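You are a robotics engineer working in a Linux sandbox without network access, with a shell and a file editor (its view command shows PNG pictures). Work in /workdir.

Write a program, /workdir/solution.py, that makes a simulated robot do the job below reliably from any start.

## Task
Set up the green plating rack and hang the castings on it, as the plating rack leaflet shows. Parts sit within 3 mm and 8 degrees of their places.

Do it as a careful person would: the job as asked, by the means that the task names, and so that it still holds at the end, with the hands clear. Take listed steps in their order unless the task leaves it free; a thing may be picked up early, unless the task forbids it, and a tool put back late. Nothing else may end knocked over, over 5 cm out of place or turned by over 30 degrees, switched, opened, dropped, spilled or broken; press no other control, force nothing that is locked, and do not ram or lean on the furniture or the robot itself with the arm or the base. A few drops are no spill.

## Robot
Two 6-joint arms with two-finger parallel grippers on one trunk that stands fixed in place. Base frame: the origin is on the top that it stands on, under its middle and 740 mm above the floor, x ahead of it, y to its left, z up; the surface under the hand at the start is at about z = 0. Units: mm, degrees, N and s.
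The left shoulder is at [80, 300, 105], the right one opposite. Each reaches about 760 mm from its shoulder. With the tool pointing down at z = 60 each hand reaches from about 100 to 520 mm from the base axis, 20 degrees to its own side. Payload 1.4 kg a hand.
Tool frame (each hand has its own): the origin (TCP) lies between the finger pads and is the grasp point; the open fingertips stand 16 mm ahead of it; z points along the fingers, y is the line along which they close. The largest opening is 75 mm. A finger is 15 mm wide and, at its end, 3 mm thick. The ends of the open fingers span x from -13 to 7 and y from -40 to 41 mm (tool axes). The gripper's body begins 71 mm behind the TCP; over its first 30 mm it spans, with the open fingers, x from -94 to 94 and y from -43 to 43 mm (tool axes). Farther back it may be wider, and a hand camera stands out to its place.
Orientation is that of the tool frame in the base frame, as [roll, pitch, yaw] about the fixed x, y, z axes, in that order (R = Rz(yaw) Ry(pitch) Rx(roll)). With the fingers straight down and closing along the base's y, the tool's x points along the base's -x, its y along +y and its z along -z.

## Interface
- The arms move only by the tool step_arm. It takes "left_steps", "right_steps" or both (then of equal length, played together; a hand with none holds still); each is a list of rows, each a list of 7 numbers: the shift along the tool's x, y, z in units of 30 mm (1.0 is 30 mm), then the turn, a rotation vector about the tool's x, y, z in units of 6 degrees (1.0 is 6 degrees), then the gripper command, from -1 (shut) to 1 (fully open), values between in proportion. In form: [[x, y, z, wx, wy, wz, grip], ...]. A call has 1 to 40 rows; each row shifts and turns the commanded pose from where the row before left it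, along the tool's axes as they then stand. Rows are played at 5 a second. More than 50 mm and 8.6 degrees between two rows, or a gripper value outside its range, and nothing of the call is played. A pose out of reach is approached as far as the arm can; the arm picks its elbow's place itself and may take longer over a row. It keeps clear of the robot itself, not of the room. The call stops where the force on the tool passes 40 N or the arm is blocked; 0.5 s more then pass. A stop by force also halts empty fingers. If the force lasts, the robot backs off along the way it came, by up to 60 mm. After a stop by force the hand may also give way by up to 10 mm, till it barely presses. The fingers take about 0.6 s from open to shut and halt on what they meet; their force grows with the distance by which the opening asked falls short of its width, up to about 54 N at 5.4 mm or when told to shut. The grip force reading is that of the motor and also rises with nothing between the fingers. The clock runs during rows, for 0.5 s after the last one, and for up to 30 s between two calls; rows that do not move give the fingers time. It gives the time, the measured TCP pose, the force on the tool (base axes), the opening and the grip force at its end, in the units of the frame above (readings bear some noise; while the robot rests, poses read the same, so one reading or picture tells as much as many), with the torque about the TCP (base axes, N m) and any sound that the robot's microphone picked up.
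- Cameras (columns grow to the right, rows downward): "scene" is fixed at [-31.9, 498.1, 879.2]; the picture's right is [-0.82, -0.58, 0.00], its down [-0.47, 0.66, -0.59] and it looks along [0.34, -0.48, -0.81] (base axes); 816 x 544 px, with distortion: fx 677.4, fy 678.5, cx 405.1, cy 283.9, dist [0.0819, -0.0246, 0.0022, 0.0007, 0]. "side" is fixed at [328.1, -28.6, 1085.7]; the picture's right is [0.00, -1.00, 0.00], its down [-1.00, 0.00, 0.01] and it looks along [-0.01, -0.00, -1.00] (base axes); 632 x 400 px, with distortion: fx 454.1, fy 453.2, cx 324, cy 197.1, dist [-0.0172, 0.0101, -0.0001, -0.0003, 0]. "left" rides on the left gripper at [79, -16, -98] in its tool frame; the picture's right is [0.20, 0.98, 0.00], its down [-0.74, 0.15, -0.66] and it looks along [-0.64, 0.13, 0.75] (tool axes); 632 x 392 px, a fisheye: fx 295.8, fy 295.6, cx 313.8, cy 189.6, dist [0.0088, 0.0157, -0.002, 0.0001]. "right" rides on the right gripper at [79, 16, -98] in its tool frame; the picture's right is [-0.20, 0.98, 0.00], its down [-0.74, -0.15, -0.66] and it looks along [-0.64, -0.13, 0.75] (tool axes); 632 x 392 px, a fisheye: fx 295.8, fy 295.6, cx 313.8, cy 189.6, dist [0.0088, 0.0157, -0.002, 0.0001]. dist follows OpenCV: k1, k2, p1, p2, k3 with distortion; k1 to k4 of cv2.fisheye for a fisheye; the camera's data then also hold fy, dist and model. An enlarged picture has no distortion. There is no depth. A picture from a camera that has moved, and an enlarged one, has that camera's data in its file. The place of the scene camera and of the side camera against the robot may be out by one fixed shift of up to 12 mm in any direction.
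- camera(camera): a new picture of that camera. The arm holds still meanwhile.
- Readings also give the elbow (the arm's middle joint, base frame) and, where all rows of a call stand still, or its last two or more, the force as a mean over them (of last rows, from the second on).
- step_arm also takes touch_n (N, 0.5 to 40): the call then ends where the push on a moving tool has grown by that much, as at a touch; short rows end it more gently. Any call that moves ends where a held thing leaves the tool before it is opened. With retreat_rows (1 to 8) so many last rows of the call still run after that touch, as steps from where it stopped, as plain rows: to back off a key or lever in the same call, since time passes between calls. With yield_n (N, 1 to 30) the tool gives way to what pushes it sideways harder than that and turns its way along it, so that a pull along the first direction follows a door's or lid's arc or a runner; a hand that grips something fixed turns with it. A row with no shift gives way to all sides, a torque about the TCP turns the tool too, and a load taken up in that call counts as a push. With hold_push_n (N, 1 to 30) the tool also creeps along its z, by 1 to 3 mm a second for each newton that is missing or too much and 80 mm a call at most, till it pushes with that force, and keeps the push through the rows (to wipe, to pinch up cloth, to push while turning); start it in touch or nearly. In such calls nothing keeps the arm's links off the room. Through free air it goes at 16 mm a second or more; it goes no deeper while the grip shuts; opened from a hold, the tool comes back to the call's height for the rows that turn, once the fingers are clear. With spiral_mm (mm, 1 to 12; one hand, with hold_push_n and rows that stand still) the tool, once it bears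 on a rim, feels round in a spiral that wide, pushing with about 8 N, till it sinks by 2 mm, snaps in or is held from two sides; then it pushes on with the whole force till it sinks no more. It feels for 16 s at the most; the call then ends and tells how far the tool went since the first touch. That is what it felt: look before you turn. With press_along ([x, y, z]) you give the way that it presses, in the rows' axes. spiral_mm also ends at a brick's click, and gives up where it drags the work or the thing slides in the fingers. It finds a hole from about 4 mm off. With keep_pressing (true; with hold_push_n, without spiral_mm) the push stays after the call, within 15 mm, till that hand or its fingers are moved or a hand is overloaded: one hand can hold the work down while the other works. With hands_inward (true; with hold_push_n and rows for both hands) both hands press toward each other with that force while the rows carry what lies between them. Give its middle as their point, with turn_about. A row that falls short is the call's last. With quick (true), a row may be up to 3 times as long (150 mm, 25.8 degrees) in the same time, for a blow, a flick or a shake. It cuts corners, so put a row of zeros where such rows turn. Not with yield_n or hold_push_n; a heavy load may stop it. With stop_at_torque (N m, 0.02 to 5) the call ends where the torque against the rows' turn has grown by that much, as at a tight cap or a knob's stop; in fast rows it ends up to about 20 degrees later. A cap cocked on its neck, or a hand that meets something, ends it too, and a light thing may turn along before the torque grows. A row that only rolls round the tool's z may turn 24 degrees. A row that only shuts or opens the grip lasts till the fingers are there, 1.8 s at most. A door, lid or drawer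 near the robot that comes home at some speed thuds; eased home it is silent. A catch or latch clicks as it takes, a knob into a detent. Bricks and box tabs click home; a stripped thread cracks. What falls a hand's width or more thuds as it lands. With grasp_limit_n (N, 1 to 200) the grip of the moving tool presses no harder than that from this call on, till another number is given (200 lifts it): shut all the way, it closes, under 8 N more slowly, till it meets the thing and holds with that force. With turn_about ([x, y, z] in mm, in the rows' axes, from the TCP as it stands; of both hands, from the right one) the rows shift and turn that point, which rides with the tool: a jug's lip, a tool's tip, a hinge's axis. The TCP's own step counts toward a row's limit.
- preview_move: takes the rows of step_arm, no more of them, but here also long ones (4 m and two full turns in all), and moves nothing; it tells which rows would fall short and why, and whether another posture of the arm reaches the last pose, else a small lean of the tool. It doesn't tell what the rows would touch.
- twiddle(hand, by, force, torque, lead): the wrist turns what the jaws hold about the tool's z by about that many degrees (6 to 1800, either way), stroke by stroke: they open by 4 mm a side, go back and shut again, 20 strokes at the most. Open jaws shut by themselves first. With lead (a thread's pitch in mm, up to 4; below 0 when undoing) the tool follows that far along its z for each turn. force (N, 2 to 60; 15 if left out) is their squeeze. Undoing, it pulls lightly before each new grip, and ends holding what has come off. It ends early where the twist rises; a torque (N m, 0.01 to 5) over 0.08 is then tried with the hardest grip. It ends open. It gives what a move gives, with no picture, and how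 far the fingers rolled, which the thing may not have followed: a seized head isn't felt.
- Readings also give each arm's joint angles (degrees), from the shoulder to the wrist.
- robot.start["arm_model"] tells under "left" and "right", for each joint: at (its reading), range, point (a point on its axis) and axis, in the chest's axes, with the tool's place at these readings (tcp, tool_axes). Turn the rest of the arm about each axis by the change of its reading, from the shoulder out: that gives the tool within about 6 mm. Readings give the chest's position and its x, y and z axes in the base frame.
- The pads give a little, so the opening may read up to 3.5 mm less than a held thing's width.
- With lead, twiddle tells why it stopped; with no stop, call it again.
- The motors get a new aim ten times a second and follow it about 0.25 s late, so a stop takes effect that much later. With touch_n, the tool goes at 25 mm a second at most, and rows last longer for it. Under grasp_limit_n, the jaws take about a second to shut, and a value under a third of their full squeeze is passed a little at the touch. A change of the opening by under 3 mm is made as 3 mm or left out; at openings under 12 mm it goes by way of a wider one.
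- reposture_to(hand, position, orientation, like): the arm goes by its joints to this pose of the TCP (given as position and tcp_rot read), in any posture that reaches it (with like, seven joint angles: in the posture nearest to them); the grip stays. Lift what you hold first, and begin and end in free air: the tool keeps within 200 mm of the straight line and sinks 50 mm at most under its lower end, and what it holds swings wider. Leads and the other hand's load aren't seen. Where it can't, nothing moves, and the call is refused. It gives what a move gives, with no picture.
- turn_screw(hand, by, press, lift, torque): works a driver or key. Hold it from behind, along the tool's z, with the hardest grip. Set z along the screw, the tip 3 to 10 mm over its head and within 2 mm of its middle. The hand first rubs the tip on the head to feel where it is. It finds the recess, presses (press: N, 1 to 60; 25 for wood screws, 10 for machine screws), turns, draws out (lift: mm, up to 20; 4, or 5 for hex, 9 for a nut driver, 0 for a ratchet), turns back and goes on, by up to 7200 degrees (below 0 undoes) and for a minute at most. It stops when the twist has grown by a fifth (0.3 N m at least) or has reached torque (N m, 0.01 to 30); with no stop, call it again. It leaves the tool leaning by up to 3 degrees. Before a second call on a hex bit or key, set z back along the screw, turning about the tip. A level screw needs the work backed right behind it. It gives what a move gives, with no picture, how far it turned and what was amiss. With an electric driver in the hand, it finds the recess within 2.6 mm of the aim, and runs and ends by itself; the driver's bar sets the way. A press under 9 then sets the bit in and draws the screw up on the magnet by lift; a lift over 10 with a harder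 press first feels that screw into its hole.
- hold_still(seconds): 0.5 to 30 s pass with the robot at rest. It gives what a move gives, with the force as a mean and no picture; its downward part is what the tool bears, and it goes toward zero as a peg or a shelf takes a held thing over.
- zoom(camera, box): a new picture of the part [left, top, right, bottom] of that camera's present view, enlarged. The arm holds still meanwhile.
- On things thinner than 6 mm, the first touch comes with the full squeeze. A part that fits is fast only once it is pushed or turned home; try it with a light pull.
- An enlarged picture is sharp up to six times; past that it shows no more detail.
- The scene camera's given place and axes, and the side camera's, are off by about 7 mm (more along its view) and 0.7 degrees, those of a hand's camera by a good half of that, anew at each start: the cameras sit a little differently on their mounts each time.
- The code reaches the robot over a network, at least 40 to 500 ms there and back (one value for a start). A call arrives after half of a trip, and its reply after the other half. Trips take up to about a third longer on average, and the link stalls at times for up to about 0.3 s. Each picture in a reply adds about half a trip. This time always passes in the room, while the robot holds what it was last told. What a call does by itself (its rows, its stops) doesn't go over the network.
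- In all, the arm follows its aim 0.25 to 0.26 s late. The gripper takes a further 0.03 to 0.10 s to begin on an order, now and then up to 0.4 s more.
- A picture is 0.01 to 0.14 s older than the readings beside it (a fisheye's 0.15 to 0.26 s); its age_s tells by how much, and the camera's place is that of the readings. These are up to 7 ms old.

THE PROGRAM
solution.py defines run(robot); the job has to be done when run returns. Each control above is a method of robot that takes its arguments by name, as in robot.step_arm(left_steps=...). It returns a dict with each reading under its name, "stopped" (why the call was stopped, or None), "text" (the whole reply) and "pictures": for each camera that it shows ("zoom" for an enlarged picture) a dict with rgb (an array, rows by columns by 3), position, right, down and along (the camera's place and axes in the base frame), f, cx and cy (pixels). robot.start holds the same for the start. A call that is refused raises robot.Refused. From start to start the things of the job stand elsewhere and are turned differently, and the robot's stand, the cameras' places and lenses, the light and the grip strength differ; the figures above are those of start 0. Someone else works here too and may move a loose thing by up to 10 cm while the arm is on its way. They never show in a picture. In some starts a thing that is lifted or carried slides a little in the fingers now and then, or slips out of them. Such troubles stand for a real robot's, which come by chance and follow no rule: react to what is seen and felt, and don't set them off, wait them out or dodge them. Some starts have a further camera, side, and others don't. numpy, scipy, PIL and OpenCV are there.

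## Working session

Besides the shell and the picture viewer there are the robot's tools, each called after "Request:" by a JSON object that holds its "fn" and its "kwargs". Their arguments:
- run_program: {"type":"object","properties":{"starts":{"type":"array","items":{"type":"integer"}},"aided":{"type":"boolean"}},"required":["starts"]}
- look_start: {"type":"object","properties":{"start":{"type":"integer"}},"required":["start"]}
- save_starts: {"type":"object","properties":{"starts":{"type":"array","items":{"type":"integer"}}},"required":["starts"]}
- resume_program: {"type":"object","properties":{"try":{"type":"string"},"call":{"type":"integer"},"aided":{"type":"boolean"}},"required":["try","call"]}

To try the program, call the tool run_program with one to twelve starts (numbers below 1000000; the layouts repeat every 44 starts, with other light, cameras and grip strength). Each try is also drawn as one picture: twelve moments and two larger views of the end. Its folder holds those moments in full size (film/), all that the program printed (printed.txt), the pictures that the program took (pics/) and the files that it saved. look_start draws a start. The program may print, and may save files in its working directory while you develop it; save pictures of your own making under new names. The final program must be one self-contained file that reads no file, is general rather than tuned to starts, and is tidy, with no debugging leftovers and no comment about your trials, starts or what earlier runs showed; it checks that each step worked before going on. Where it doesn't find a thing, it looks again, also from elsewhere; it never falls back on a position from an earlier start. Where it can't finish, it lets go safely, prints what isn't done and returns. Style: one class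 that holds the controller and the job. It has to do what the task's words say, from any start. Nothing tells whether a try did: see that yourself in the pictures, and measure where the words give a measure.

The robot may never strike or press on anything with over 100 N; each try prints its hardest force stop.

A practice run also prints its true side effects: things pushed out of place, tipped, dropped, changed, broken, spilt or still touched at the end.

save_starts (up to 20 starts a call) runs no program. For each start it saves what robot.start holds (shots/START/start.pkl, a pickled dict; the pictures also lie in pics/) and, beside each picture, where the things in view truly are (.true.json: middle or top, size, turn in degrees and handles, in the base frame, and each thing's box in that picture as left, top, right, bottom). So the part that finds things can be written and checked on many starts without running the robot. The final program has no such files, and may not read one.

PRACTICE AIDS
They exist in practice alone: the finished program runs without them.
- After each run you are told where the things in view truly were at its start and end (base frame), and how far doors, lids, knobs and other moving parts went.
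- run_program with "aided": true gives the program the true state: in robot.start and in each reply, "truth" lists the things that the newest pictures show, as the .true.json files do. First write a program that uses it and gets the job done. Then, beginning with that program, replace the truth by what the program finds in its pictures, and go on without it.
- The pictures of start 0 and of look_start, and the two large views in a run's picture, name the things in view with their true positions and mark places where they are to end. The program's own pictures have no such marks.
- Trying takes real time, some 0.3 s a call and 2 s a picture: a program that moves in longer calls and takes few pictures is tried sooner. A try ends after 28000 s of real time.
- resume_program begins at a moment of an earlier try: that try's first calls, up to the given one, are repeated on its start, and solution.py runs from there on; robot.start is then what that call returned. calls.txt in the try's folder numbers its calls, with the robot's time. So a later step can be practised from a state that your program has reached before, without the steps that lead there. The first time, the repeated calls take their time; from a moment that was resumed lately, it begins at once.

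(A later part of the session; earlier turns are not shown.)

```bash
cd /workdir && cat src/p5.py | head -520
```

```text
    # ------------------------------------------------------------ planning

    def way_in(self, kind, tool, on_rack):
        """The tool's poses, from far to near, by which it comes to `tool`."""
        if on_rack:
            high, camera = THREADING.get(kind), apply(tool, [88, 0, -108])
            far = np.clip(norm(abs(camera) - [80, 300, 105]) - 95, 21, 42)  # close to a shoulder it comes from above
            shifts = [(-8, 0, 33), (0, 0, 26)]
            if high:
                shifts = [(-far, 0, high + 68 - 1.5 * far), (-21, 0, high), (-2, 0, high)]
            shifts = np.array(shifts) @ self.rack.pose[:3, :3].T
        else:
            shifts = np.outer([45, 25, 9], unit(UP - tool[:3, 1] * tool[2, 1]))
        return [frame(*shift) @ tool for shift in shifts] + [tool]

    def best_reach(self, arm, kind, pose, grasp, on_rack, ignored=None):
        """The best tool pose for a grasp on a part at `pose`, with its cost; None if there is no room or reach."""
        others = self.robot_balls([])
        offsets = self.errors[arm.part][:6]
        tools = pose @ LIKENESSES[kind] @ grasp.pose
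        q = angles_for(arm.side, tools) - offsets
        costs = 5 * abs(np.arcsin(np.clip(tools[:, 2, 1], -1, 1))) + norm(q[:, 4:] / [70, 120], axis=1)
        costs += max(0, -arm.side * pose[1, 3] - 100) / 60
        costs[(leeway(q) < .5) | (tools[:, 2, 2] > .1)] = np.inf
        best, least = None, -1.5 - self.daring * (not on_rack)
        for tool, cost in sorted(zip(tools, costs), key=lambda pair: pair[1]):
            if cost >= (best.cost if best else np.inf):
                break
            poses = self.way_in(kind, tool, on_rack)[::-1] + [tool @ frame(z=-BACK_OFF)] * on_rack
            path = angles_for(arm.side, np.array(poses))
            path += self.solve(arm, tool) - path[0]
            spare, room, doubtful = leeway(path).min(), 2.5, False
            if spare < 1:
                continue
            stops = path[[0, 2, -1] if on_rack else [0, -1]]
            cramped = arm.body_room - min(self.body_gap(arm, angles) for angles in stops)
            cost += max(0, 9 - spare) / 3 + max(0, 65 - path[0, 2]) / 8
            cost += max(0, cramped + 20) / 8 + max(0, cramped - 12) / 2
            if cramped > 25 or best and cost >= best.cost:
                continue
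            for at, angles in zip(poses, path):
                balls = self.body_balls(arm, angles, at, grasp.width + SPARE_OPENING[on_rack])
                room = self.gap(balls, others, [ignored], room)
                doubtful |= self.clutter_gap(balls, True) < 0
                if room < least and (on_rack or room < least - 5.5
                                     or self.gap(balls * [1, 1, 1, .8], others, [ignored], 0.) < least):
                    break
            else:
                if on_rack and kind in RADIUS:  # it may sit deeper in the fingers than planned
                    deeper = frame(*self.rack.pose[:3, :3] @ [3, 0, 5]) @ tool
                    cost += 2 - 2 * gap_to(SHAPES['frame'], self.rack.pose,
                                           self.body_balls(arm, path[0], deeper, grasp.width + 4), 1.)
                cost += (2.5 - room) / 2 + 4 * doubtful
                cost += TIGHT * (room < 0 or spare < 3 or cramped > 0) + TIGHT * (room < -1.5)
                if not best or cost < best.cost:
                    best = Bag(tool=tool, cost=cost)
        return best

    def best_turn(self, seat, yaw):
        """The best arm and grasp for turning a hook that stands in its socket by `yaw` off its heading."""
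        options = []
        for arm, grasp in itertools.product(self.arms, TURNING_GRASPS):
            reaches = list(itertools.takewhile(bool, (
                self.best_reach(arm, 'hook', self.rack.pose @ seat.pose @ frame(rz=angle), grasp, True, seat.thing)
                for angle in (yaw, yaw / 2, 0))))
            if len(reaches) == 3:
                options.append(Bag(arm=arm, grasp=grasp, cost=grasp.cost + max(reach.cost for reach in reaches)))
        return cheapest(options)

    def best_seating(self, arm, seat, grasp):
        """How a part held so goes into its seat.  A hook may go in askew if it can be turned afterwards."""
        for yaw in sorted(range(-120, 121, 10), key=abs) if seat.kind == 'hook' else [0]:
            reach = self.best_reach(arm, seat.kind, self.rack.pose @ seat.aim @ frame(rz=yaw), grasp, True, arm.held)
            if reach and (yaw == 0 or self.best_turn(seat, yaw)):
                reach.cost += abs(yaw) / 30 + 2 * (yaw != 0)
                return reach
        return None

    def best_release(self, arm, thing, pose, grasp):
        """How a part held so is set down at a pose on the table."""
        reach = self.best_reach(arm, thing.kind, released_at(thing.kind, pose, grasp), grasp, False, thing)
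        return reach and Bag(**vars(reach), pose=pose)

    def free_places(self, thing):
        """Poses on the bare table at which a part could be set down, or a casting fall over, nearest first."""
        points, others = SHAPES[thing.kind].balls[:, :3], np.vstack([MAST, FEET])
        points = np.vstack([points, RADIUS.get(thing.kind, 0) * CORNERS * [1.5, .5, 0]])
        rests = resting(thing.kind)
        rests = rests[:1] if thing.kind in RADIUS and abs(thing.pose[2, 0]) < .7 else rests[:2]
        spots = np.mgrid[170:490:45., -400:410:40.].reshape(2, -1).T
        for spot in sorted(spots, key=lambda spot: norm(spot - thing.pose[:2, 3])):
            for rest, yaw in itertools.product(rests, range(0, 360, 30)):
                pose = frame(*spot, rz=yaw) @ rest
                around = np.c_[apply(pose, points)[:, :2], np.full((len(points), 2), 20)]
                if self.open_table[map_cells(around)].all() and self.gap(around, others, [thing], 0.) >= 0:
                    yield pose

    def tries_with(self, arm, grasp, pose):
        """The cost of having tried before to take a part that lies here, above all by the same spot and grasp."""
        here = [tried for tried in self.tries if norm(tried.at - pose[:3, 3]) < 15]
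        alike = [tried for tried in here if norm(apply(tried.grasp.pose - grasp.pose, 13 * UP)) < 6]
        return 2 * len(here) + 1.5 * len(alike) ** 2 + sum(4 for x in alike if x.arm is arm and x.grasp is grasp)

    def plan(self, seat):
        """Which part to take for a seat, with which arm and grasp, and where to set it down first if need be."""
        kind = seat.kind
        finals = [(arm, grasp, reach.cost) for arm, grasp in itertools.product(self.arms, GRASPS[kind])
                  if (reach := self.best_seating(arm, seat, grasp))]

        def picks(thing, pose, choices):
            return [Bag(arm=arm, grasp=grasp, thing=thing, via=None,
                        cost=cost + grasp.cost + reach.cost + pose[0, 3] / 100 + self.tries_with(arm, grasp, pose))
                    for arm, grasp, cost in choices if (reach := self.best_reach(arm, kind, pose, grasp, False, thing))]

        options = [pick for thing in self.loose(kind) for pick in picks(thing, thing.pose, finals)]
        if not finals or any(pick.cost < TIGHT for pick in options):
            return cheapest(options)
        for thing in self.loose(kind):
            shifts = itertools.product(self.arms, SHIFTING_GRASPS[kind], [0])
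            firsts = sorted(picks(thing, thing.pose, shifts), key=lambda pick: pick.cost)[:16]
            found = 0
            for pose in self.free_places(thing) if firsts else ():
                releases = ((pick, self.best_release(pick.arm, thing, pose, righted(pick.grasp))) for pick in firsts)
                first, down = next(filter(all, releases), (None, None))
                if first:
                    second = cheapest(picks(thing, pose, finals))
                    onward = second.cost if second else 4 * TIGHT - min(150, norm((pose - thing.pose)[:3, 3])) / 20
                    options.append(Bag(**{**vars(first), 'via': pose, 'cost': (first.cost + down.cost) / 2 + onward}))
                    found += (onward < TIGHT) + bool(second) / 2
                if found > 15:
                    break
            if any(pick.cost < .7 * TIGHT for pick in options):
                break
        return cheapest(options)

    # ------------------------------------------------------------ taking and placing

    def sight_part(self, arm, thing, near, first):
        """Measures a part anew, around the point `near`, with a hand's camera; tells whether it is still there."""
        shape, is_bar, doubt = CLOSE_UPS[thing.kind], thing.kind == 'bar', 4. if first else 1.5
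        points = apply(thing.pose, shape.balls[:, :3])
        view = self.look_at(arm.name, points[norm(points - near, axis=1) < 75], (5 + 4 * doubt) * (1 + is_bar), 3)
        hidden = self.masked_for(view, thing)
        turns = {'bar': [.4, .4, doubt / 2], 'hook': [1, 1, 2 * doubt]}.get(thing.kind, [.2] * 3)
        around = [frame(*shift) @ thing.pose for shift in itertools.product((-2.5 * doubt, 0, 2.5 * doubt), repeat=3)]
        searches = [([thing.pose], [doubt, doubt, doubt / 2, *turns]), (around, [1.25 * doubt] * 3 + [1, 1, 2 * doubt])]
        if first and not is_bar:
            searches.append(([thing.pose, *propped(thing.pose)], [6, 6, 4, 9, 9, 9]))
        if first and thing.kind in ('ring', 'medium hoop'):  # one that has rolled away may lean on something
            searches.append(([frame(*pose[:3, 3], rz=yaw) @ frame(ry=lean) for pose in around[1::6]
                              for yaw in range(0, 180, 20) for lean in (-15, 15)], [6, 6, 4, 8, 8, 8]))
        margin = .3 if shape.colour in ('copper', 'gold') else .12
        found = likeliest((best_fit(view, shape, *search, hidden) for search in searches), shape.colour, margin)
        score, tumbled = found.score if found else 0., None
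        if first and is_bar and score <= .62:
            tumbled = tumbled_bar(view, thing.pose, hidden)
        elif first and thing.kind in RADIUS:
            tumbled = toppled_casting(view, thing.kind, thing.pose, hidden, score)
        found = tumbled or found
        if not found or abs((found.pose - thing.pose)[:3, 3]).max() > doubt * (2 + 4 * found.score):
            return False
        if first and is_bar:
            found.pose = by_prong_tips(view, found.pose, hidden)
            if not bar_ends_show(view, found.pose, hidden) or prong_tips_show(view, found.pose, hidden) < -.7:
                return False
        if first and shape.colour == 'silver' and found.count < .27 * outline_length(view, shape, found.pose):
            return False
        in_hand = inv(self.tool_pose(arm)) @ found.pose
        if first and not tumbled and norm(twist(inv(thing.pose) @ found.pose)[3:]) < 18:
            self.correct_arm(arm, apply(found.pose @ inv(thing.pose), near), near)
        thing.pose = self.tool_pose(arm) @ in_hand
        return True

    @staticmethod
    def holds_well(arm):
        return -3.5 < arm.opening - arm.width < 2

    def sight_held(self, arm, view=None, margin=.12):
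        """Measures how the part lies between the fingers, unless the rack hides it; it may have tipped there."""
        kind, tool = arm.held.kind, self.tool_pose(arm)
        if not self.holds_well(arm):
            raise Setback(f'the {arm.name} hand has lost the {kind}')
        points = apply(arm.hold, SHAPES[kind].balls[:, :3])
        at_rack, view = bool(view), view or self.look_at(arm.name, apply(tool, points[points[:, 0] > -45]), 10, 3)
        self.carry_along()
        hidden = self.masked_for(view, arm.held)
        if len(outline(view, CLOSE_UPS[kind], arm.held.pose, hidden)[0]) < 25 and at_rack:
            return Bag(pose=arm.held.pose, cov=spread([1.5] * 6))

        def tipped(tip, turns):
            guess = frame(z=12, ry=tip) @ frame(z=-12) @ arm.hold
            cov = spread([2.5, .5, 2.5, *turns], inv(guess) @ frame(z=12))
            return fit(view, CLOSE_UPS[kind], tool @ guess, cov, hidden)

        askew = 3 if kind in RADIUS or arm.width > 15 else .5
        ways = [(0, [.15] * 3)] * (kind in RADIUS)
        ways += [(tip, [askew, 5, askew]) for tip in sorted(range(-75, 76, 15), key=abs)]
        found = likeliest(itertools.starmap(tipped, ways), SHAPES[kind].colour, margin)
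        if not found:
            raise Setback(f'the {kind} has shifted in the {arm.name} hand')
        arm.hold = inv(tool) @ found.pose
        self.carry_along()
        return found

    def watch(self, arm, thing, tool):
        """Stands the idle arm where its camera will see from the side a part that `arm` brings to the rack."""
        idle, goal, shape = self.other(arm), self.solve(arm, tool), SHAPES[thing.kind]
        if arm.held:
            thing.pose = tool @ arm.hold
        middle = thing.pose[:3, 3]
        busy_ray = unit(middle - (tool @ arm.mount)[:3, 3])
        others = self.room_for(arm, tool)

        def promise(q):
            camera = self.tool_pose(idle, q) @ idle.mount
            seen = apply(inv(camera), middle)
            framed = seen[2] > 0 and (abs(seen[:2] / seen[2] - [0, -.2]) < [.6, .25]).all()
            return framed * norm(np.cross(busy_ray, unit(middle - camera[:3, 3])))

        def merit(q):
            posed = self.tool_pose(idle, q)
            balls = self.body_balls(idle, q, posed, idle.opening)
            if balls[:, 2].min() < 95 or self.gap(balls, others, [thing], 20., True) < 20:
                return -1.
            view = Bag(name=idle.name, rgb=np.zeros((200, 200)), f=500., centre=np.zeros(2), pose=posed @ idle.mount)
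            view.centre = 100 - project(view, middle)
            view.hidden = self.robot_mask(view, [(idle, q, posed), (arm, goal, tool)])
            shown, whole = (len(outline(view, shape, thing.pose, hidden)[0])
                            for hidden in (self.masked_for(view, thing), 0 * view.hidden))
            return promise(q) * shown / max(1, whole)

        best, best_merit = idle.q, merit(idle.q) if promise(idle.q) else 0.
        if best_merit < .18:
            aside = PARKED + [self.idle_swing(idle, self.rack.pose) + 12 * idle.side, 0, 0, 0, 0, 0]
            low, high = aside - [35, 3, 25, 35, 35, 100], aside + [35, 45, 25, 3, 35, 100]
            postures = (q for q in np.random.default_rng(0).uniform(low, high, (3000, 6)) if promise(q) > .5)
            merits = ((q, value) for q in postures if (value := merit(q)) >= 0)
            best = max([(best, best_merit + .05), *itertools.islice(merits, 20)], key=lambda pair: pair[1])[0]
        self.carry_along()
        if best is not idle.q:
            self.travel(idle, best)

    def sight_at_rack(self, arm, thing, free=False):
        """Measures a part against the rack: across its line of sight with this hand, and along it with the other."""
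        shape = CLOSE_UPS[thing.kind]
        self.carry_along()
        try:
            side_view = self.sight_rack(self.other(arm), thing.pose[:3, 3])
            side_pose = inv(self.rack.pose) @ side_view.pose
< truncated 23 characters >
            side_view = None
        view = self.sight_rack(arm)
        expected = thing.pose
        if arm.held:
            found = self.sight_held(arm, view, .12 * (thing.kind not in RADIUS))
        else:
            ways = [[1.5] * 3 + [.15] * 3] * (thing.kind in RADIUS)
            ways += [[far] * 3 + SEAT_PLAY[thing.kind] for far in (1.5, 5)]
            found = likeliest((fit(view, shape, thing.pose, spread(way), self.masked_for(view, thing)) for way in ways),
                              shape.colour)
        if not found:
            return False
        if thing.kind in RADIUS and not free:  # it may have tipped on its prong, so its size tells little
            ray = unit((found.pose - view.pose)[:3, 3])
            found.pose = frame(*ray * (ray @ (expected - found.pose)[:3, 3])) @ found.pose
        if side_view:
            side_view.pose = self.rack.pose @ side_pose
            side_view.hidden = self.robot_mask(side_view)
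            found = self.refit(side_view, shape, thing, found, view)
        thing.on_rack = inv(self.rack.pose) @ found.pose
        if arm.held:
            arm.hold = inv(self.tool_pose(arm)) @ found.pose
        self.carry_along()
        return True

    def refit(self, view, shape, thing, found, first_view):
        """Improves a fit, chiefly along the line of sight of the view that it came from."""
        camera = apply(inv(found.pose), first_view.pose[:3, 3])
        spot = np.array([0, 60 * np.sign(camera[1]) * (thing.kind == 'bar'), 0])
        ray = unit(spot - camera)
        turns = [.15] * 3 if thing.kind in RADIUS else [.4 * play for play in SEAT_PLAY[thing.kind]]
        cov = found.cov + spread([.35] * 3 + turns, frame(*spot))
        cov[:3, :3] += 3 ** 2 * np.outer(ray, ray)
        better = fit(view, shape, found.pose, cov, self.masked_for(view, thing), (7, 5, 4, 3, 3))
        return better if better.score > GOOD_SCORE[shape.colour] else found

    def pick(self, arm, thing, grasp):
        """Closes a hand on a part, looking at it twice on the way, unless it lies too differently for this grasp."""
        on_rack = thing.seat is not None
        reach = self.best_reach(arm, thing.kind, thing.pose, grasp, on_rack, thing)
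        if not reach:
            raise Setback(f'no room to take the {thing.kind}')
        self.make_way(arm, reach.tool)
        self.get_in_step(arm, afresh=True)
        grip = inv(thing.pose) @ reach.tool

        def way():
            if on_rack and thing.kind == 'bar':
                return [thing.pose @ grip @ frame(z=-back) for back in (36, 15, 0)]
            return self.way_in(thing.kind, thing.pose @ grip, on_rack)

        self.travel(arm, self.solve(arm, way()[0]), grasp.width + SPARE_OPENING[on_rack])
        arm.way_out = [self.tool_pose(arm)]
        for first, part in ((True, slice(1, -1)), (False, slice(-1, None))):
            if on_rack:
                self.sight_rack(arm)
            elif not self.sight_part(arm, thing, reach.tool[:3, 3], first):
                self.empty_places.append(thing.pose[:3, 3])
                self.forget(thing)
                raise Setback(f'the {thing.kind} is not where it was')
            elif norm(twist(inv(reach.tool) @ thing.pose @ grip)[3:]) > 18:
                self.back_out(arm)
                return
            self.glide(arm, way()[part], 7.)
        target = thing.pose @ grip
        if (self.tool_pose(arm) - target)[2, 3] > 5 and not on_rack:  # a finger may stand on an edge beside the part
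            self.set_grip(arm, grasp.width + 4)
            self.glide(arm, [target], 5., free=False)
        if norm((self.tool_pose(arm) - target)[:3, 3]) > 6:
            self.in_doubt = True
            raise Setback(f'something is in the way to the {thing.kind}')
        self.settle(arm, target, target @ frame(z=12), [1.2, 1.8, 1.2, 2.5, 3, 2.5])
        hold = inv(self.tool_pose(arm)) @ thing.pose
        arm.held, arm.width = thing, grasp.width
        arm.hold = arm.first_hold = grasp.righting @ frame(*(hold - inv(grip))[:3] @ grip[:, 3] * [1, 0, 1]) @ inv(grip)
        self.set_grip(arm, 0)
        if not self.holds_well(arm):
            raise Setback(f'the fingers missed the {thing.kind}')

    def lift(self, arm):
        """Brings the part that a hand has just closed on clear of the table, or out of its seat."""
        tool, seat = self.tool_pose(arm), arm.held.seat
        if seat:
            arm.held.seat = seat.thing = None
            arm.way_out = self.way_in(seat.kind, tool, True)[-2::-1]
            self.back_out(arm)
        else:
            heights = [height for height in (20, 45) if leeway(self.solve(arm, frame(z=height) @ tool)) > 0]
            self.glide(arm, [frame(z=max(heights, default=10)) @ tool], 10., free=False)
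            arm.way_out = []
        if arm.held.kind not in RADIUS or not self.holds_well(arm):
            self.sight_held(arm)

    def let_go(self, arm):
        self.carry_along()
        thing, arm.held = arm.held, None
        thing.on_rack = inv(self.rack.pose) @ thing.pose
        self.set_grip(arm, arm.width + SPARE_OPENING[bool(thing.seat)])
        arm.way_out = [self.tool_pose(arm) @ frame(z=-BACK_OFF)]
        if thing.seat and thing.kind in RADIUS:  # it rolls to the middle of its prong, and the fingers follow it there
            aside = np.clip((inv(self.rack.pose) @ thing.pose - thing.seat.pose)[1, 3], -4, 4)
            follow = frame(*self.rack.pose[:3, :3] @ [-1.5, .6 - aside, 0]) @ self.tool_pose(arm)
            arm.way_out = [follow @ frame(z=-back) for back in (1.5, BACK_OFF)]
        self.back_out(arm)

    def back_out(self, arm):
        """Leaves the way it came.  A held part is first raised on the spot, so that it catches on nothing."""
        poses, arm.way_out = [pose for pose in arm.way_out if leeway(self.solve(arm, pose)) > 0], []
        if poses and arm.held:
            tool = self.tool_pose(arm)
            raised = frame(z=max(0, (poses.pop(0) - tool)[2, 3])) @ tool
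            self.glide(arm, [raised], 5., free=False)
            self.settle(arm, raised, frame(*raised[:3, 3]), [4, 3, 2.5, 5, 5, 5], False)
        if poses:
            self.glide(arm, poses, 10., free=False)

    def touch_down(self, arm, target):
        """Lowers the tool through `target` until it stays behind its command; gives how high above it that is."""
        for height in (2, -3, -8, -13):
            self.glide(arm, [frame(z=height) @ target], 3., free=False)
            reached = self.tool_pose(arm)[2, 3] - target[2, 3]
            if reached > height + 3:
                break
        return reached

    def set_down(self, arm, places):
        """Sets the held part on the table, at the handiest of these places; one that has tipped is swung down."""
        thing, places = arm.held, list(places)
        swung = [inv(grasp.pose) for grasp in GRASPS[thing.kind] if thing.kind in RADIUS]
        for hold in (arm.hold, arm.first_hold, *swung):
            grasp = Bag(pose=inv(hold), width=arm.width)
            reaches = (self.best_release(arm, thing, pose, grasp) for pose in places)
            if reach := cheapest(itertools.islice(filter(None, reaches), 15)):
                break
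        else:
            raise Setback(f'no room to set the {thing.kind} down')
        target, tip = reach.tool, twist(arm.hold @ inv(hold)) * (thing.kind not in RADIUS)
        lowest = min(SHAPES[thing.kind].balls[:, :3], key=lambda point: apply(target @ arm.hold, point)[2])
        ends = [apply(target @ frame(*share * tip) @ hold, lowest) for share in np.linspace(1, 0, 6)]
        swing = [frame(*ends[-1] - end) @ target for end in ends if ends[-1][2] - end[2] > 10] + [frame(z=10) @ target]
        self.make_way(arm, target)
        self.travel(arm, self.solve(arm, frame(z=25 / len(swing)) @ swing[0]))
        arm.way_out = [frame(z=35) @ target]
        self.glide(arm, swing, free=False)
        self.settle(arm, swing[-1], frame(*(swing[-1] @ hold)[:3, 3]), [5, 5, 8, 1.5, 1.5, 5], False)
        if self.touch_down(arm, target) > 12:
            self.open_table[map_cells(apply(target @ hold, SHAPES[thing.kind].balls[:, :3]))] = False
            raise Setback(f'something is in the way of the {thing.kind}')
        self.drive(arm, [arm.q + self.errors[arm.part][12:18] * arm.play], 3., free=False)  # eases the pressure
        self.in_doubt |= hold is not arm.hold
        arm.hold = hold
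        self.let_go(arm)
        thing.pose = frame(*(thing.pose - target @ hold)[:2, 3]) @ reach.pose
        self.set_aside.append((thing.kind, thing.pose))

    def bring(self, arm, place, tolerance=None, about=np.eye(4), look=False, pace=6., free=True):
        """Brings the held part to a pose in the rack's frame, looking anew if asked; tells whether it got there."""
        self.glide(arm, [self.rack.pose @ place @ inv(arm.hold)], pace, free)
        if norm(self.held_miss(arm, place, inv(arm.hold))[:3]) > 7:
            return False
        hold = arm.hold
        if look:
            self.sight_at_rack(arm, arm.held, free)
        if not tolerance:
            return True
        if norm(twist(inv(hold) @ arm.hold)[3:]) > 12:  # too much to make up for so near to the rack
            arm.hold = hold
            return False
        point = self.rack.pose @ frame(*(place @ about)[:3, 3])
        self.settle(arm, self.rack.pose @ place @ inv(arm.hold), point, tolerance, free)
        return (abs(self.held_miss(arm, place, about)) < np.add(tolerance, 1.3)).all()

    def held_miss(self, arm, place, about=np.eye(4)):
        """How far the held part's point `about` is from where it would be at `place`, in the rack's axes."""
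        point = self.rack.pose @ frame(*(place @ about)[:3, 3])
        return twist(inv(point) @ self.tool_pose(arm) @ arm.hold @ inv(self.rack.pose @ place) @ point)

    def lay_bar(self, arm, place):
        """Dips the bar's near end into its pocket, slides it to the pocket's end wall, and lowers the far end."""
        end = np.sign(inv(arm.hold)[1, 3])
        corner = frame(0, end * 115.5, -9)

        def tilted(along, up, tilt):
            return place @ corner @ frame(0, end * along, up, rx=-end * tilt) @ inv(corner)

        return (self.bring(arm, tilted(-5.5, 23, 3), look=True)
                and self.bring(arm, tilted(-5.5, 18.5, 3), [.6, 2, 1.8, .8, 2, .5], corner)
                and self.bring(arm, tilted(-5, 9, 3), [.8, 3, 2.5, .8, 2, .4], frame(y=-end * 60), free=False)
                and self.bring(arm, tilted(2, 8, 3), pace=3., free=False)
                and self.bring(arm, tilted(1.5, 0, 0), pace=3., look=True, free=False)
                and abs(self.held_miss(arm, place)[2:4]) @ [1, 2] < 9)

    def hang_casting(self, arm, place):
        """Threads the casting over the prong's lip and lowers it on to the prong."""
        high = THREADING[arm.held.kind]
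        if not (self.bring(arm, frame(-21, 0, high) @ place, [4, 1.8, 1.8, 4, 3, 3])
                and self.bring(arm, frame(-2, 0, high) @ place, [2, 2, 3, 4, 2.5, 2], look=True)):
            return False
        self.bring(arm, frame(-.3, .5, 5) @ place, [.6, 1.2, 2, 4, 2.5, 2], look=True, pace=3., free=False)
        if self.held_miss(arm, place)[0] > -5:
            self.bring(arm, frame(-.3, .5, 1.3) @ place, [1, 1.5, 1.3, 4, 2.5, 2], pace=3., free=False)
        return (abs(self.held_miss(arm, place)[:3]) < [5, 4, 4]).all()

    def dip_hook(self, arm, place):
        """Puts the end of the hook's stem into the socket; if it lands on the rim, it is rubbed round there."""
        tip, dipped = frame(z=-24), frame(z=9) @ place
        if not self.bring(arm, frame(z=20.5) @ place, [.5, .5, 2, 1, 1, 3], tip, look=True):
            return False
        self.bring(arm, dipped, pace=3., free=False)
        for shift in RUBBING:
            if self.held_miss(arm, dipped)[2] < 3.5:
                return self.bring(arm, dipped, [1.5, 1.5, 3, 1.5, 1.5, 3], tip, pace=3., free=False)
            self.bring(arm, frame(*shift) @ dipped, pace=3., free=False)
        return False

    def plant_hook(self, arm, place):
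        """Lowers the hook's stem into the socket, aiming anew whenever it stays on the rim."""
        return (self.bring(arm, frame(z=26) @ place, [1, 1, 3, 1, 1, 3], frame(z=-24), look=True)
                and any(self.dip_hook(arm, place) for _ in range(3))
                and self.bring(arm, frame(z=-1) @ place, pace=3., look=True, free=False)
                and (abs(self.held_miss(arm, place)) < [3, 3, 6, 7, 7, 15]).all())

    def seat_part(self, arm, seat):
        """Carries the held part to its seat, puts it in and lets go."""
        thing = arm.held
        put = {'bar': self.lay_bar, 'hook': self.plant_hook}.get(seat.kind, self.hang_casting)
        for _ in range(5):
            reach = self.best_seating(arm, seat, Bag(pose=inv(arm.hold), width=arm.width))
            if not reach:
                break
            place = inv(self.rack.pose) @ reach.tool @ arm.hold
            way = self.way_in(seat.kind, reach.tool, True)
            self.make_way(arm, reach.tool)
            self.travel(arm, self.solve(arm, way[0]))
            self.watch(arm, thing, way[-2])
            hold = arm.hold
            seen = self.attempt(self.sight_held, arm, self.sight_rack(arm))
            if not seen or abs(twist(inv(hold) @ arm.hold)).max() > 7:
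                arm.hold = hold  # the leaflet behind the rack can mislead, so look again over the table
                self.park(arm)
                self.sight_held(arm)
                continue
            target = self.rack.pose @ place @ inv(arm.hold)
            if abs(twist(inv(reach.tool) @ target)).max() > 7:
                continue
            arm.way_out = self.way_in(seat.kind, target, True)[-2::-1]
            if put(arm, place):
                thing.seat, seat.thing, thing.on_rack = seat, thing, place
                self.let_go(arm)
                return
            self.back_out(arm)
        raise Setback(f'the {seat.kind} does not go into its seat')

    def seat_miss(self, seat):
        """How far, in mm and in degrees, a seat's part was last seen from its place."""
        off = inv(seat.pose) @ seat.thing.on_rack
        angle = np.degrees(np.arccos(min(1, abs(off[0, 0])))) if seat.kind in RADIUS else norm(twist(off)[3:])
        return norm(off[:3, 3]), angle

    def inspect(self, arm, seat):
        """Checks that a part has stayed in its seat: with the hands' cameras, or else with the fixed ones."""
        if not self.sight_at_rack(arm, seat.thing):
            self.review()
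        elif seat.kind in RADIUS:
            seat.thing.on_rack = seat.pose

    def remeasure(self, thing, views):
        """The pose of a part on the rack that suits all these views best.  A casting may be anywhere on its prong."""
        shape, masks = SHAPES[thing.kind], [self.masked_for(view, thing) for view in views]
        guesses, results = [thing.on_rack], []
```

```bash
cd /workdir && sed -n 520,741p src/p5.py; sed -n 1,172p src/p3.py
```

```text
        guesses, results = [thing.on_rack], []
        if thing.kind in RADIUS:
            guesses = [thing.seat.pose @ frame(x, .6, rz=yaw) for x in np.linspace(-6, 6, 9) for yaw in (0, -14, 14)]
        for guess in guesses:
            known = Bag(pose=self.rack.pose @ guess, cov=spread([1, .6, .3, *SEAT_PLAY[thing.kind]]))
            hits = count = 0
            for view, hidden in zip(views, masks):
                found = fit(view, shape, known.pose, known.cov, hidden, (5, 4, 3, 3), known.pose)
                known = found if found.count > 25 and found.score > GOOD_SCORE[shape.colour] else known
                hits, count = hits + found.score * found.count, count + found.count
            results.append(Bag(pose=known.pose, score=hits / (count + 10), count=count))
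        for view, hidden in zip(views, masks):
            if shape.colour == 'silver' and view.name in self.backdrops:  # the label's letters also fit that outline
                new = changes(view, self.backdrops[view.name])
                for found in results:
                    found.score += (filled(view, shape, found.pose, hidden, new) - .37) / len(views)
        oddness = [abs(twist(inv(thing.seat.pose) @ guess)).sum() / 200 for guess in guesses]
        return max(zip(results, oddness), key=lambda pair: pair[0].score - pair[1])[0]

    def review_seat(self, seat, views):
        """Measures a seat's part.  Gives it if it may be gone though thought there, or be there though thought lost."""
        place = self.rack.pose @ seat.pose
        thing = seat.thing or Bag(kind=seat.kind, pose=place, seat=seat, on_rack=seat.pose, lead=1.)
        found = self.remeasure(thing, views)
        before, thing.lead = thing.lead, found.score - (.55 if SHAPES[seat.kind].colour == 'silver' else .3)
        if thing.lead > min(0, seat.attempts / 20 - .2):
            thing.on_rack = inv(self.rack.pose) @ found.pose
        if thing.lead > .35:
            self.note_seated(thing)
        doubtful = thing.lead < min(0, before - .1) and found.count > 40 if seat.thing else thing.lead > -.2
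        return doubtful and thing

    def look_closer(self, thing):
        """Lets a hand's camera decide whether a part is in its seat."""
        seat, measured = thing.seat, thing.on_rack
        thing.pose, lead, thing.lead = self.rack.pose @ measured, thing.lead, 1.
        choice = self.best_hold(thing)
        self.make_way(choice.arm, choice.tool)
        self.travel(choice.arm, self.solve(choice.arm, self.way_in(seat.kind, choice.tool, True)[0]),
                    choice.grasp.width + SPARE_OPENING[False])
        self.sight_rack(choice.arm)
        self.note_seated(thing)
        if not self.sight_at_rack(choice.arm, thing):
            print(f'a {seat.kind} is not in its seat')
            self.forget(thing)
        elif seat.kind in RADIUS and self.seat_miss(seat)[1] < 8:
            thing.on_rack = measured
        thing.lead = lead

    def review(self):
        """Measures all that is on the rack with the fixed cameras, which see best where on its prong a casting is."""
        self.uncover(self.rack.pose)
        views = [view for name in self.fixed if (view := self.gauged_view(name))]
        doubtful = [self.review_seat(seat, views)
                    for seat in self.seats if seat.thing or seat.attempts and self.missing(seat.kind)]
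        for thing in filter(None, doubtful):
            unlikely = thing.lead < -.2
            if not self.attempt(self.look_closer, thing) and unlikely:
                self.forget(thing)
        if not self.seated('large hoop'):
            self.backdrops = {view.name: view for view in views}
        self.carry_along()

    def turn_hook(self, seat):
        """Takes a hook that stands in its socket by the collar, and turns its curl to the back."""
        yaw = heading(seat.thing.on_rack)
        turn = self.best_turn(seat, yaw)
        if not turn:
            raise Setback('no room to turn the hook')
        arm = turn.arm
        self.pick(arm, seat.thing, turn.grasp)
        tool = self.tool_pose(arm)
        axis = frame(*(tool @ arm.hold)[:3, 3])
        yaw = heading(inv(self.rack.pose) @ tool @ arm.hold)
        arc = [axis @ frame(rz=-angle) @ inv(axis) @ tool for angle in np.linspace(0, yaw, 8)[1:]]
        self.glide(arm, arc, 10., free=False)
        self.bring(arm, frame(z=-.5) @ seat.pose, [2, 2, 1.5, 3, 3, 1.2], free=False)
        self.let_go(arm)
        self.inspect(arm, seat)

    def best_hold(self, thing):
        """The best arm, grasp and tool pose for a part that is on the rack."""
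        ways = TURNING_GRASPS if thing.kind == 'hook' else GRASPS[thing.kind]
        choice = cheapest([Bag(arm=arm, grasp=grasp, tool=reach.tool, cost=grasp.cost + reach.cost)
                           for arm, grasp in itertools.product(self.arms, ways)
                           if (reach := self.best_reach(arm, thing.kind, thing.pose, grasp, True, thing))])
        if not choice:
            raise Setback(f'no room to get at the {thing.kind} on the rack')
        return choice

    def take_hold(self, seat):
        """Closes the handier hand on a part that is on the rack, and gives that arm."""
        choice = self.best_hold(seat.thing)
        self.pick(choice.arm, seat.thing, choice.grasp)
        return choice.arm

    def shift_casting(self, seat):
        """Moves a casting along its prong, and turns it square."""
        arm = self.take_hold(seat)
        self.bring(arm, frame(z=4) @ seat.thing.on_rack, pace=3., free=False)
        self.bring(arm, frame(0, .5, 4) @ seat.aim, [.5, 1.2, 2, 4, 1.5, 1.5], pace=3.)
        self.bring(arm, frame(0, .5, 1.3) @ seat.aim, [1, 1.5, 1.3, 4, 2.5, 2], pace=3., free=False)
        self.let_go(arm)
        self.inspect(arm, seat)

    def take_out(self, seat):
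        """Takes a part that does not sit well off the rack again."""
        self.lift(self.take_hold(seat))

    # ------------------------------------------------------------ the job

    def is_done(self, seat, limits=(2.2, 5.5)):
        return bool(seat.thing) and (np.array(self.seat_miss(seat)) < limits).all()

    def bears_castings(self, seat):
        return any(other.thing and other.base is seat for other in self.seats)

    def needs_work(self, seat):
        blocked = seat.base and not seat.base.thing or self.bears_castings(seat)
        return not self.is_done(seat) and not blocked and seat.attempts < ATTEMPTS

    def fetch(self, seat):
        """Takes up a part for a seat, or moves one to where it can be taken up the right way."""
        if self.in_doubt and seat.attempts > 1 and self.missing(seat.kind):  # a lost part may have ended in the seat
            self.review()
            if seat.thing:
                return
        self.daring = 2 * min(3, seat.attempts // 3)
        plan = not self.in_doubt and self.plan(seat)
        if not plan:
            self.survey()
            while not (plan := self.plan(seat)) and self.daring < 6:
                self.daring += 2
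        if not plan:
            seat.attempts += 3
            self.review()
            raise Setback(f'no {seat.kind} can be taken')
        self.tries.append(Bag(kind=seat.kind, arm=plan.arm, grasp=plan.grasp, at=plan.thing.pose[:3, 3]))
        self.pick(plan.arm, plan.thing, plan.grasp)
        if plan.arm.held:
            self.lift(plan.arm)
            if plan.via is not None:
                self.set_down(plan.arm, [plan.via])

    def work_on(self, seat):
        if any(arm.held for arm in self.arms):
            raise Setback('a hand is not free')
        if seat.thing:
            {'bar': self.take_out, 'hook': self.turn_hook}.get(seat.kind, self.shift_casting)(seat)
        else:
            self.fetch(seat)
        for arm in self.arms:
            if arm.held:
                self.seat_part(arm, seat)
                self.inspect(arm, seat)

    def free_hand(self, arm):
        """Brings a hand clear and empty."""
        if arm.held and arm.held.seat:
            self.let_go(arm)
        if arm.held and not self.holds_well(arm):
            self.forget(arm.held)
            arm.held = None
            self.set_grip(arm, arm.width + SPARE_OPENING[True])
        self.back_out(arm)
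        if arm.held:
            self.set_down(arm, self.free_places(arm.held))

    def unload(self, arm):
        """Lets go of a part that cannot be carried to a free place, as low as there is room to go."""
        others, tool = self.robot_balls([self.other(arm)]), self.tool_pose(arm)
        path = list(itertools.takewhile(lambda q: leeway(q) > 0 and self.gaps_at(arm, q, others, False).min() > 0,
                                        (self.solve(arm, frame(z=-down) @ tool) for down in range(5, 400, 5))))
        if path:
            self.drive(arm, path, 10., free=False)
        self.let_go(arm)

    def attempt(self, step, *arguments, tries=1):
        """Runs a step, again after a setback if there are tries left, and tells whether it came through."""
        for _ in range(tries):
            try:
                step(*arguments)
                return True
            except (Setback, self.robot.Refused, *FAILED_MEASURES) as setback:
                print(setback)
        return False

    def complete(self, seats):
        """Works on these seats, and checks them, till none needs any more."""
        while any(self.needs_work(seat) for seat in seats):
            for seat in seats:
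                while self.needs_work(seat):
                    seat.attempts += 1
                    if not self.attempt(self.work_on, seat):
                        self.recover()
                        if seat.thing:
                            break
            self.attempt(self.review, tries=2)

    def recover(self):
        self.in_doubt = True
        for arm in self.arms:
            if not self.attempt(self.free_hand, arm, tries=4) and arm.held:
                self.attempt(self.unload, arm)

    def run(self):
        for name in self.fixed:
            self.attempt(self.overview, name)
        for arm in self.arms:
            self.attempt(self.raise_arm, arm)
        if self.attempt(self.get_ready, tries=3):
            for step in range(len(PARTS)):
                self.complete([seat for seat in self.seats if seat.kind in PARTS[:step + 1]])
            self.uncover(self.rack.pose)
        for seat in self.seats:
            if not self.is_done(seat, (3, 8)):
                fault = 'not quite in its place' if seat.thing else 'missing from the rack'
                print(f'not done: a {seat.kind} is {fault}')


def run(robot):
    PlatingRackJob(robot).run()

# ---------------------------------------------------------------- the job's parts, seats and grasps

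def seats():
    """The leaflet's steps in order: each part's kind, its pose in the rack's frame and the bar that it hangs on.

    A large hoop beside a pocket is let go off the middle of its prong, which leaves room for the outer finger.
    """
    def seat(kind, pose, base=None):
        outer = (kind == 'large hoop') * np.fix(pose[1, 3] / PRONGS[-1])
        aim = pose @ frame(0, -4 * outer, 1.2 * abs(outer))
        return Bag(kind=kind, pose=pose, aim=aim, base=base, thing=None, attempts=0)

    bars = [seat('bar', frame(x, 0, top - POCKET_DEPTH + 9)) for x, top in POCKETS]
    castings = [seat(kind, bar.pose @ frame(-13.5, y, -7 - np.sqrt((radius - WALL) ** 2 - 2.5 ** 2)), bar)
                for (kind, radius), bar in zip(RADIUS.items(), bars[::-1])
                for y in np.take(PRONGS, [3, 0, 2, 1] if kind == 'large hoop' else [3, 2, 1, 0])]
    return bars + castings + [seat('hook', frame(POST_X, y, POST_TOP + 6.9)) for y in (POST_Y, -POST_Y)]


def resting(kind):
    """The ways in which a part lies on a level top, the usual one first."""
    if kind in RADIUS:
        return [frame(z=RADIUS[kind]), frame(z=3.5, ry=90)]
    if kind == 'hook':
        return [frame(z=6.5, rx=96), frame(z=6.5, rx=-96)]
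    return [frame(z=9), frame(z=3, ry=90), frame(z=9.3, ry=-150)]


def propped(pose):
    """The poses that a part may have instead of this one if it lies on the edge of something."""
    return [frame(*pose[:3, 3] + 3 * UP, 28 * np.cos(way), 28 * np.sin(way)) @ frame(*-pose[:3, 3]) @ pose
            for way in np.arange(8) * np.pi / 4]


def toppled_casting(view, kind, pose, hidden, rival):
    """The fit for a casting that lies where it seemed to stand, or the reverse; None unless it beats that score."""
    (upright, flat), shape = resting(kind), SHAPES[kind]
    around = [frame(*pose[:2, 3], rz=yaw) @ frame(x=RADIUS[kind] - 2) for yaw in range(0, 360, 15)]
    guesses = [spot @ upright for spot in around] if abs(pose[2, 0]) > .7 else [spot @ flat for spot in around[::3]]
    found = best_fit(view, shape, guesses, [6, 6, 2.5, 1, 1, 8], hidden)
    is_clear = found.score > max(.8, rival) and found.count > .6 * outline_length(view, shape, found.pose)
    return found if is_clear else None


def grasp(at, tilt, pad_x, pad_z, width, cost, askew=np.eye(4)):
    """A tool pose in a part's frame: down on to `at`, tilted toward its x, with that spot of the pads on it.

    Fingers that come `askew` turn the part square with them as they close; `righting` is that turn in the tool's frame.
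    """
    tool = frame(ry=180 - tilt) @ frame(-pad_x, 0, -pad_z)
    return Bag(pose=at @ askew @ tool, width=width, cost=cost, righting=inv(tool) @ askew @ tool)


def righted(way):
    return Bag(pose=way.pose @ inv(way.righting), width=way.width)


def released_at(kind, pose, way):
    """Where to let go of a part so that it comes to lie at `pose`.  A bar or hook held by its faces topples over."""
    if kind == 'hook' and abs(way.pose[1, 1]) > .9:
        return frame(z=2.5) @ pose @ frame(rz=50 * np.sign(pose[2, 1]))
    if kind != 'bar' or way.width > 10 or abs(pose[2, 0]) < .9:
        return pose
    side = np.sign(way.pose[2, 2])
    return pose @ frame(3, 0, 9 * side, ry=55 * side) @ frame(-3, 0, -9 * side)


def grasps(kind):
    if kind in RADIUS:
        deep = {'ring': (.5, 11), 'medium hoop': (1, 12), 'large hoop': (0, 11.8)}[kind]
        ways = [(tilt, *deep) for tilt in (45, 39, 32, 54, 20, 5, -15)]
        ways += [(62, -2.3, 13.7), (70, -1.5, 14.2), (80, -.5, 14), (90, 1, 13.7)]
        return [grasp(np.eye(4), *way, 2 * RADIUS[kind], abs(way[0] - 43) / 10) for way in ways]
    if kind == 'bar':
        ways = [(60, 14), (60, 24), (60, 2), (55, -12), (45, 14), (45, 25), (45, 34), (30, 34), (35, 40), (25, 45),
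                (15, 49)]
        from_above = [grasp(frame(0, end * along, max(1.5, tilt / 2 - 20), rz=-90 * end), tilt, 1, 12, 6,
                            abs(tilt - 14) / 15 + (60 - along) / 15) for along, tilt in ways for end in (1, -1)]
        return from_above + [grasp(frame(0, end * along, ry=-90) @ frame(rz=-90 * end), tilt, 1, 14, 18,
                                   abs(tilt - 10) / 15 + 3 - along / 20)
                             for along in (56, 4) for tilt in (-12, 0, 15, 30) for end in (1, -1)]
    return [grasp(frame(rx=90 * face) @ frame(rz=90 * face * end), tilt, 1 + 1.5 * end, 13, 11.8, abs(tilt + 20) / 15)
            for tilt in (-20, -10, 0, 15) for face in (1, -1) for end in (1, -1)]


def shifting_grasps(kind):
    """Further grasps, which serve only to move a part out of a narrow place."""
    if kind in RADIUS:
        return ([grasp(frame(z=RADIUS[kind] - 2, rz=90), tilt, 1, 12.5, 7, 2) for tilt in (0, 30, -25)]
                + [grasp(frame(z=RADIUS[kind] - 4, rz=90), 0, 0, 11.5, 7, 16 + abs(lean) / 5,
                         frame(rz=turn) @ frame(rx=lean))
                   for turn in (0, -30, 30) for lean in (0, -18, 18) if turn or lean]
                + [grasp(np.eye(4), -32, .5, 11, 2 * RADIUS[kind], 3)])
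    if kind == 'bar':
        by_pose = {(0, 0): [(0, 0), (0, -20), (30, 0), (30, -20), (55, -10), (95, -10), (-85, 25), (-105, 14),
                            (-105, 40)],
                   (180, 0): [(-4, 0), (-4, 25), (-56, 10), (48, 0)],
                   (180, 28): [(-4, 5), (48, 5), (-56, 25), (98, 5), (98, -20), (-100, 20)]}
        by_faces = [grasp(frame(ry=over) @ frame(0, -end * along, 1.5, rz=-90 * end), tilt, 1, 12, 6,
                          1 + abs(along) / 20 + lean / 14, frame(rx=lean * end))
                    for (over, lean), ways in by_pose.items() for along, tilt in ways for end in (1, -1)]
        return by_faces + [grasp(frame(0, end * along, ry=-90) @ frame(rz=-90 * end), tilt, 1, 14, 18, abs(along) / 12)
                           for along, tilt in ((-52, -12), (-52, 25), (-100, 10), (100, 35)) for end in (1, -1)]
    spots = [(frame(), 11.8, 0)] + [(spot, 5.6, lean) for lean in (0, -25, 25) for spot in (
        frame(z=-18), frame(z=20), frame(3.8, 0, 35.2, ry=45), frame(13, 0, 39, ry=90), frame(26, 0, 22))]
    ways = [(spot @ frame(rz=lean) @ frame(rx=90 * face) @ frame(rz=90), width, lean)
            for spot, width, lean in spots for face in (1, -1)]
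    ways += [(frame(26, 0, 21, rz=lean) @ frame(ry=90), 5.6, lean) for lean in (0, -20, 20)]
    return [grasp(at @ frame(rz=turn), tilt, 1 + tilt / 15, 14, width,
                  1 + abs(tilt) / 30 + 3 * (width < 6) + abs(lean) / 12)
            for at, width, lean in ways for tilt in (0, -30, 35) for turn in (0, 180)]


def likenesses(kind):
    """The turns that leave a part as it is."""
    if kind not in RADIUS:
        return np.eye(4)[None]
    return np.array([frame(rz=flip) @ frame(rx=roll) for flip in (0, 180) for roll in range(0, 360, 9)])


PARTS = ['bar', *RADIUS, 'hook']
GRASPS = {kind: grasps(kind) for kind in PARTS}
TURNING_GRASPS = [grasp(frame(z=2, rz=way), tilt, 1.5, 12, 11.8, abs(tilt - 45) / 15)
                  for tilt in (45, 35, 60) for way in (0, 90, -90, 180)]
SHIFTING_GRASPS = {kind: GRASPS[kind] + shifting_grasps(kind) for kind in PARTS}
LIKENESSES = {kind: likenesses(kind) for kind in PARTS}
TRAY_SLOTS = [(kind, frame(x, y, 5 + RADIUS[kind])) for kind, y in (('medium hoop', -3.8), ('large hoop', 52.2))
              for x in (-60, -20, 20, 60)]

SPARE_OPENING = {False: 14., True: 10.}  # on the table and at the rack
BACK_OFF = 28.
ATTEMPTS = 12
FAILED_MEASURES = (ArithmeticError, IndexError, ValueError, cv2.error)  # from a picture with nothing to measure
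TIGHT = 20.  # the cost of a reach that leaves no margin
THREADING = {'ring': 9.5, 'medium hoop': 11., 'large hoop': 11.}  # how high a casting is held to pass the prong's lip
RUBBING = [(2.5, 0), (0, 2.5), (-2.5, 0), (0, -2.5), (2.4, 2.4), (-2.4, 2.4), (-2.4, -2.4), (2.4, -2.4), (0, 0)]
SEAT_PLAY = {'bar': [2., 1., .5], 'hook': [3., 3., 6.], **dict.fromkeys(RADIUS, [1., 1., 6.])}  # likely turns
PARKED = np.array([0., -25, 110, 80, 0, 0])
MAST = np.array([[np.interp(z, [90, 570, 760], [0, -168, -120]), 0, z, 48 if z < 60 else 32]
                 for z in range(0, 760, 30)])
FEET = np.array([[60, side * y, z, 50] for side in (1, -1) for y, z in ((235, 30), (365, 30), (300, 60), (300, 130))])
# An arm's errors: joint offsets, sag and play, then the tool's pose and the foot's place.
ARM_SIGMAS = np.r_[[2.] * 6, [.15] * 6, [.12] * 6, [1.5] * 3, [.4] * 3, [3.] * 3]
ARM_GUESS = np.r_[[0.] * 12, [-.14, -.04, -.04, -.12, -.14, -.18], [0.] * 9]
# A joint's lag: its friction, the friction's growth with load, its sag under the arm's weight and under a bar's;
# then the drift of the command.
LAG_GUESS = np.r_[.38, .17, .45, .54, .63, .58, 0, .12, .07, .28, .33, 0, 0, -.026, -.028, -.04, -.06, 0,
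                  0, .03, .047, .35, .48, .45, 0, 0, 0]
LAG_SIGMAS = np.r_[[.13] * 6, 0, .02, .03, .08, .1, 0, [.03] * 6, 0, .012, .015, .1, .1, .1, [.3] * 3]
WEIGHT = {'bar': 1., 'hook': .17, **dict.fromkeys(RADIUS, .05)}
LEAST_STEP = np.array([.12, .35, .25, .15, .15, .15])  # friction lets no joint move by less
REACH = np.array([7., 7, 6, 4, 4, 2.5])  # mm for a degree of each joint
# Ways out of a narrow place: a shift in the base's axes, and one back along the fingers.
ESCAPES = [(0, 0, 45, 0), (0, 0, 100, 0), (0, 0, 0, 50), (0, 0, 0, 110), (-70, 0, 30, 0), (0, 70, 5, 0), (0, -70, 5, 0)]
HOME_GROUND = CORNERS[::2, :2] * [400, 385] + [140, 0]  # what the arms cover at the start
MAP_LOW, MAP_HIGH, MAP_CELL = np.array([-40, -800]), np.array([800, 800]), 4
MAP_CELLS = np.mgrid[MAP_LOW[0]:MAP_HIGH[0]:MAP_CELL, MAP_LOW[1]:MAP_HIGH[1]:MAP_CELL, 0:1][..., 0].transpose(1, 2, 0)


def map_cells(points):
    cells = np.clip((points[:, :2] - MAP_LOW) / MAP_CELL + .5, 0, np.subtract(MAP_CELLS.shape[:2], 1))
    return tuple(cells.astype(int).T)


def cheapest(options):
    return min(options, key=lambda option: option.cost, default=None)


class Setback(Exception):
    """A step did not work out; the job looks again and goes on."""
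```

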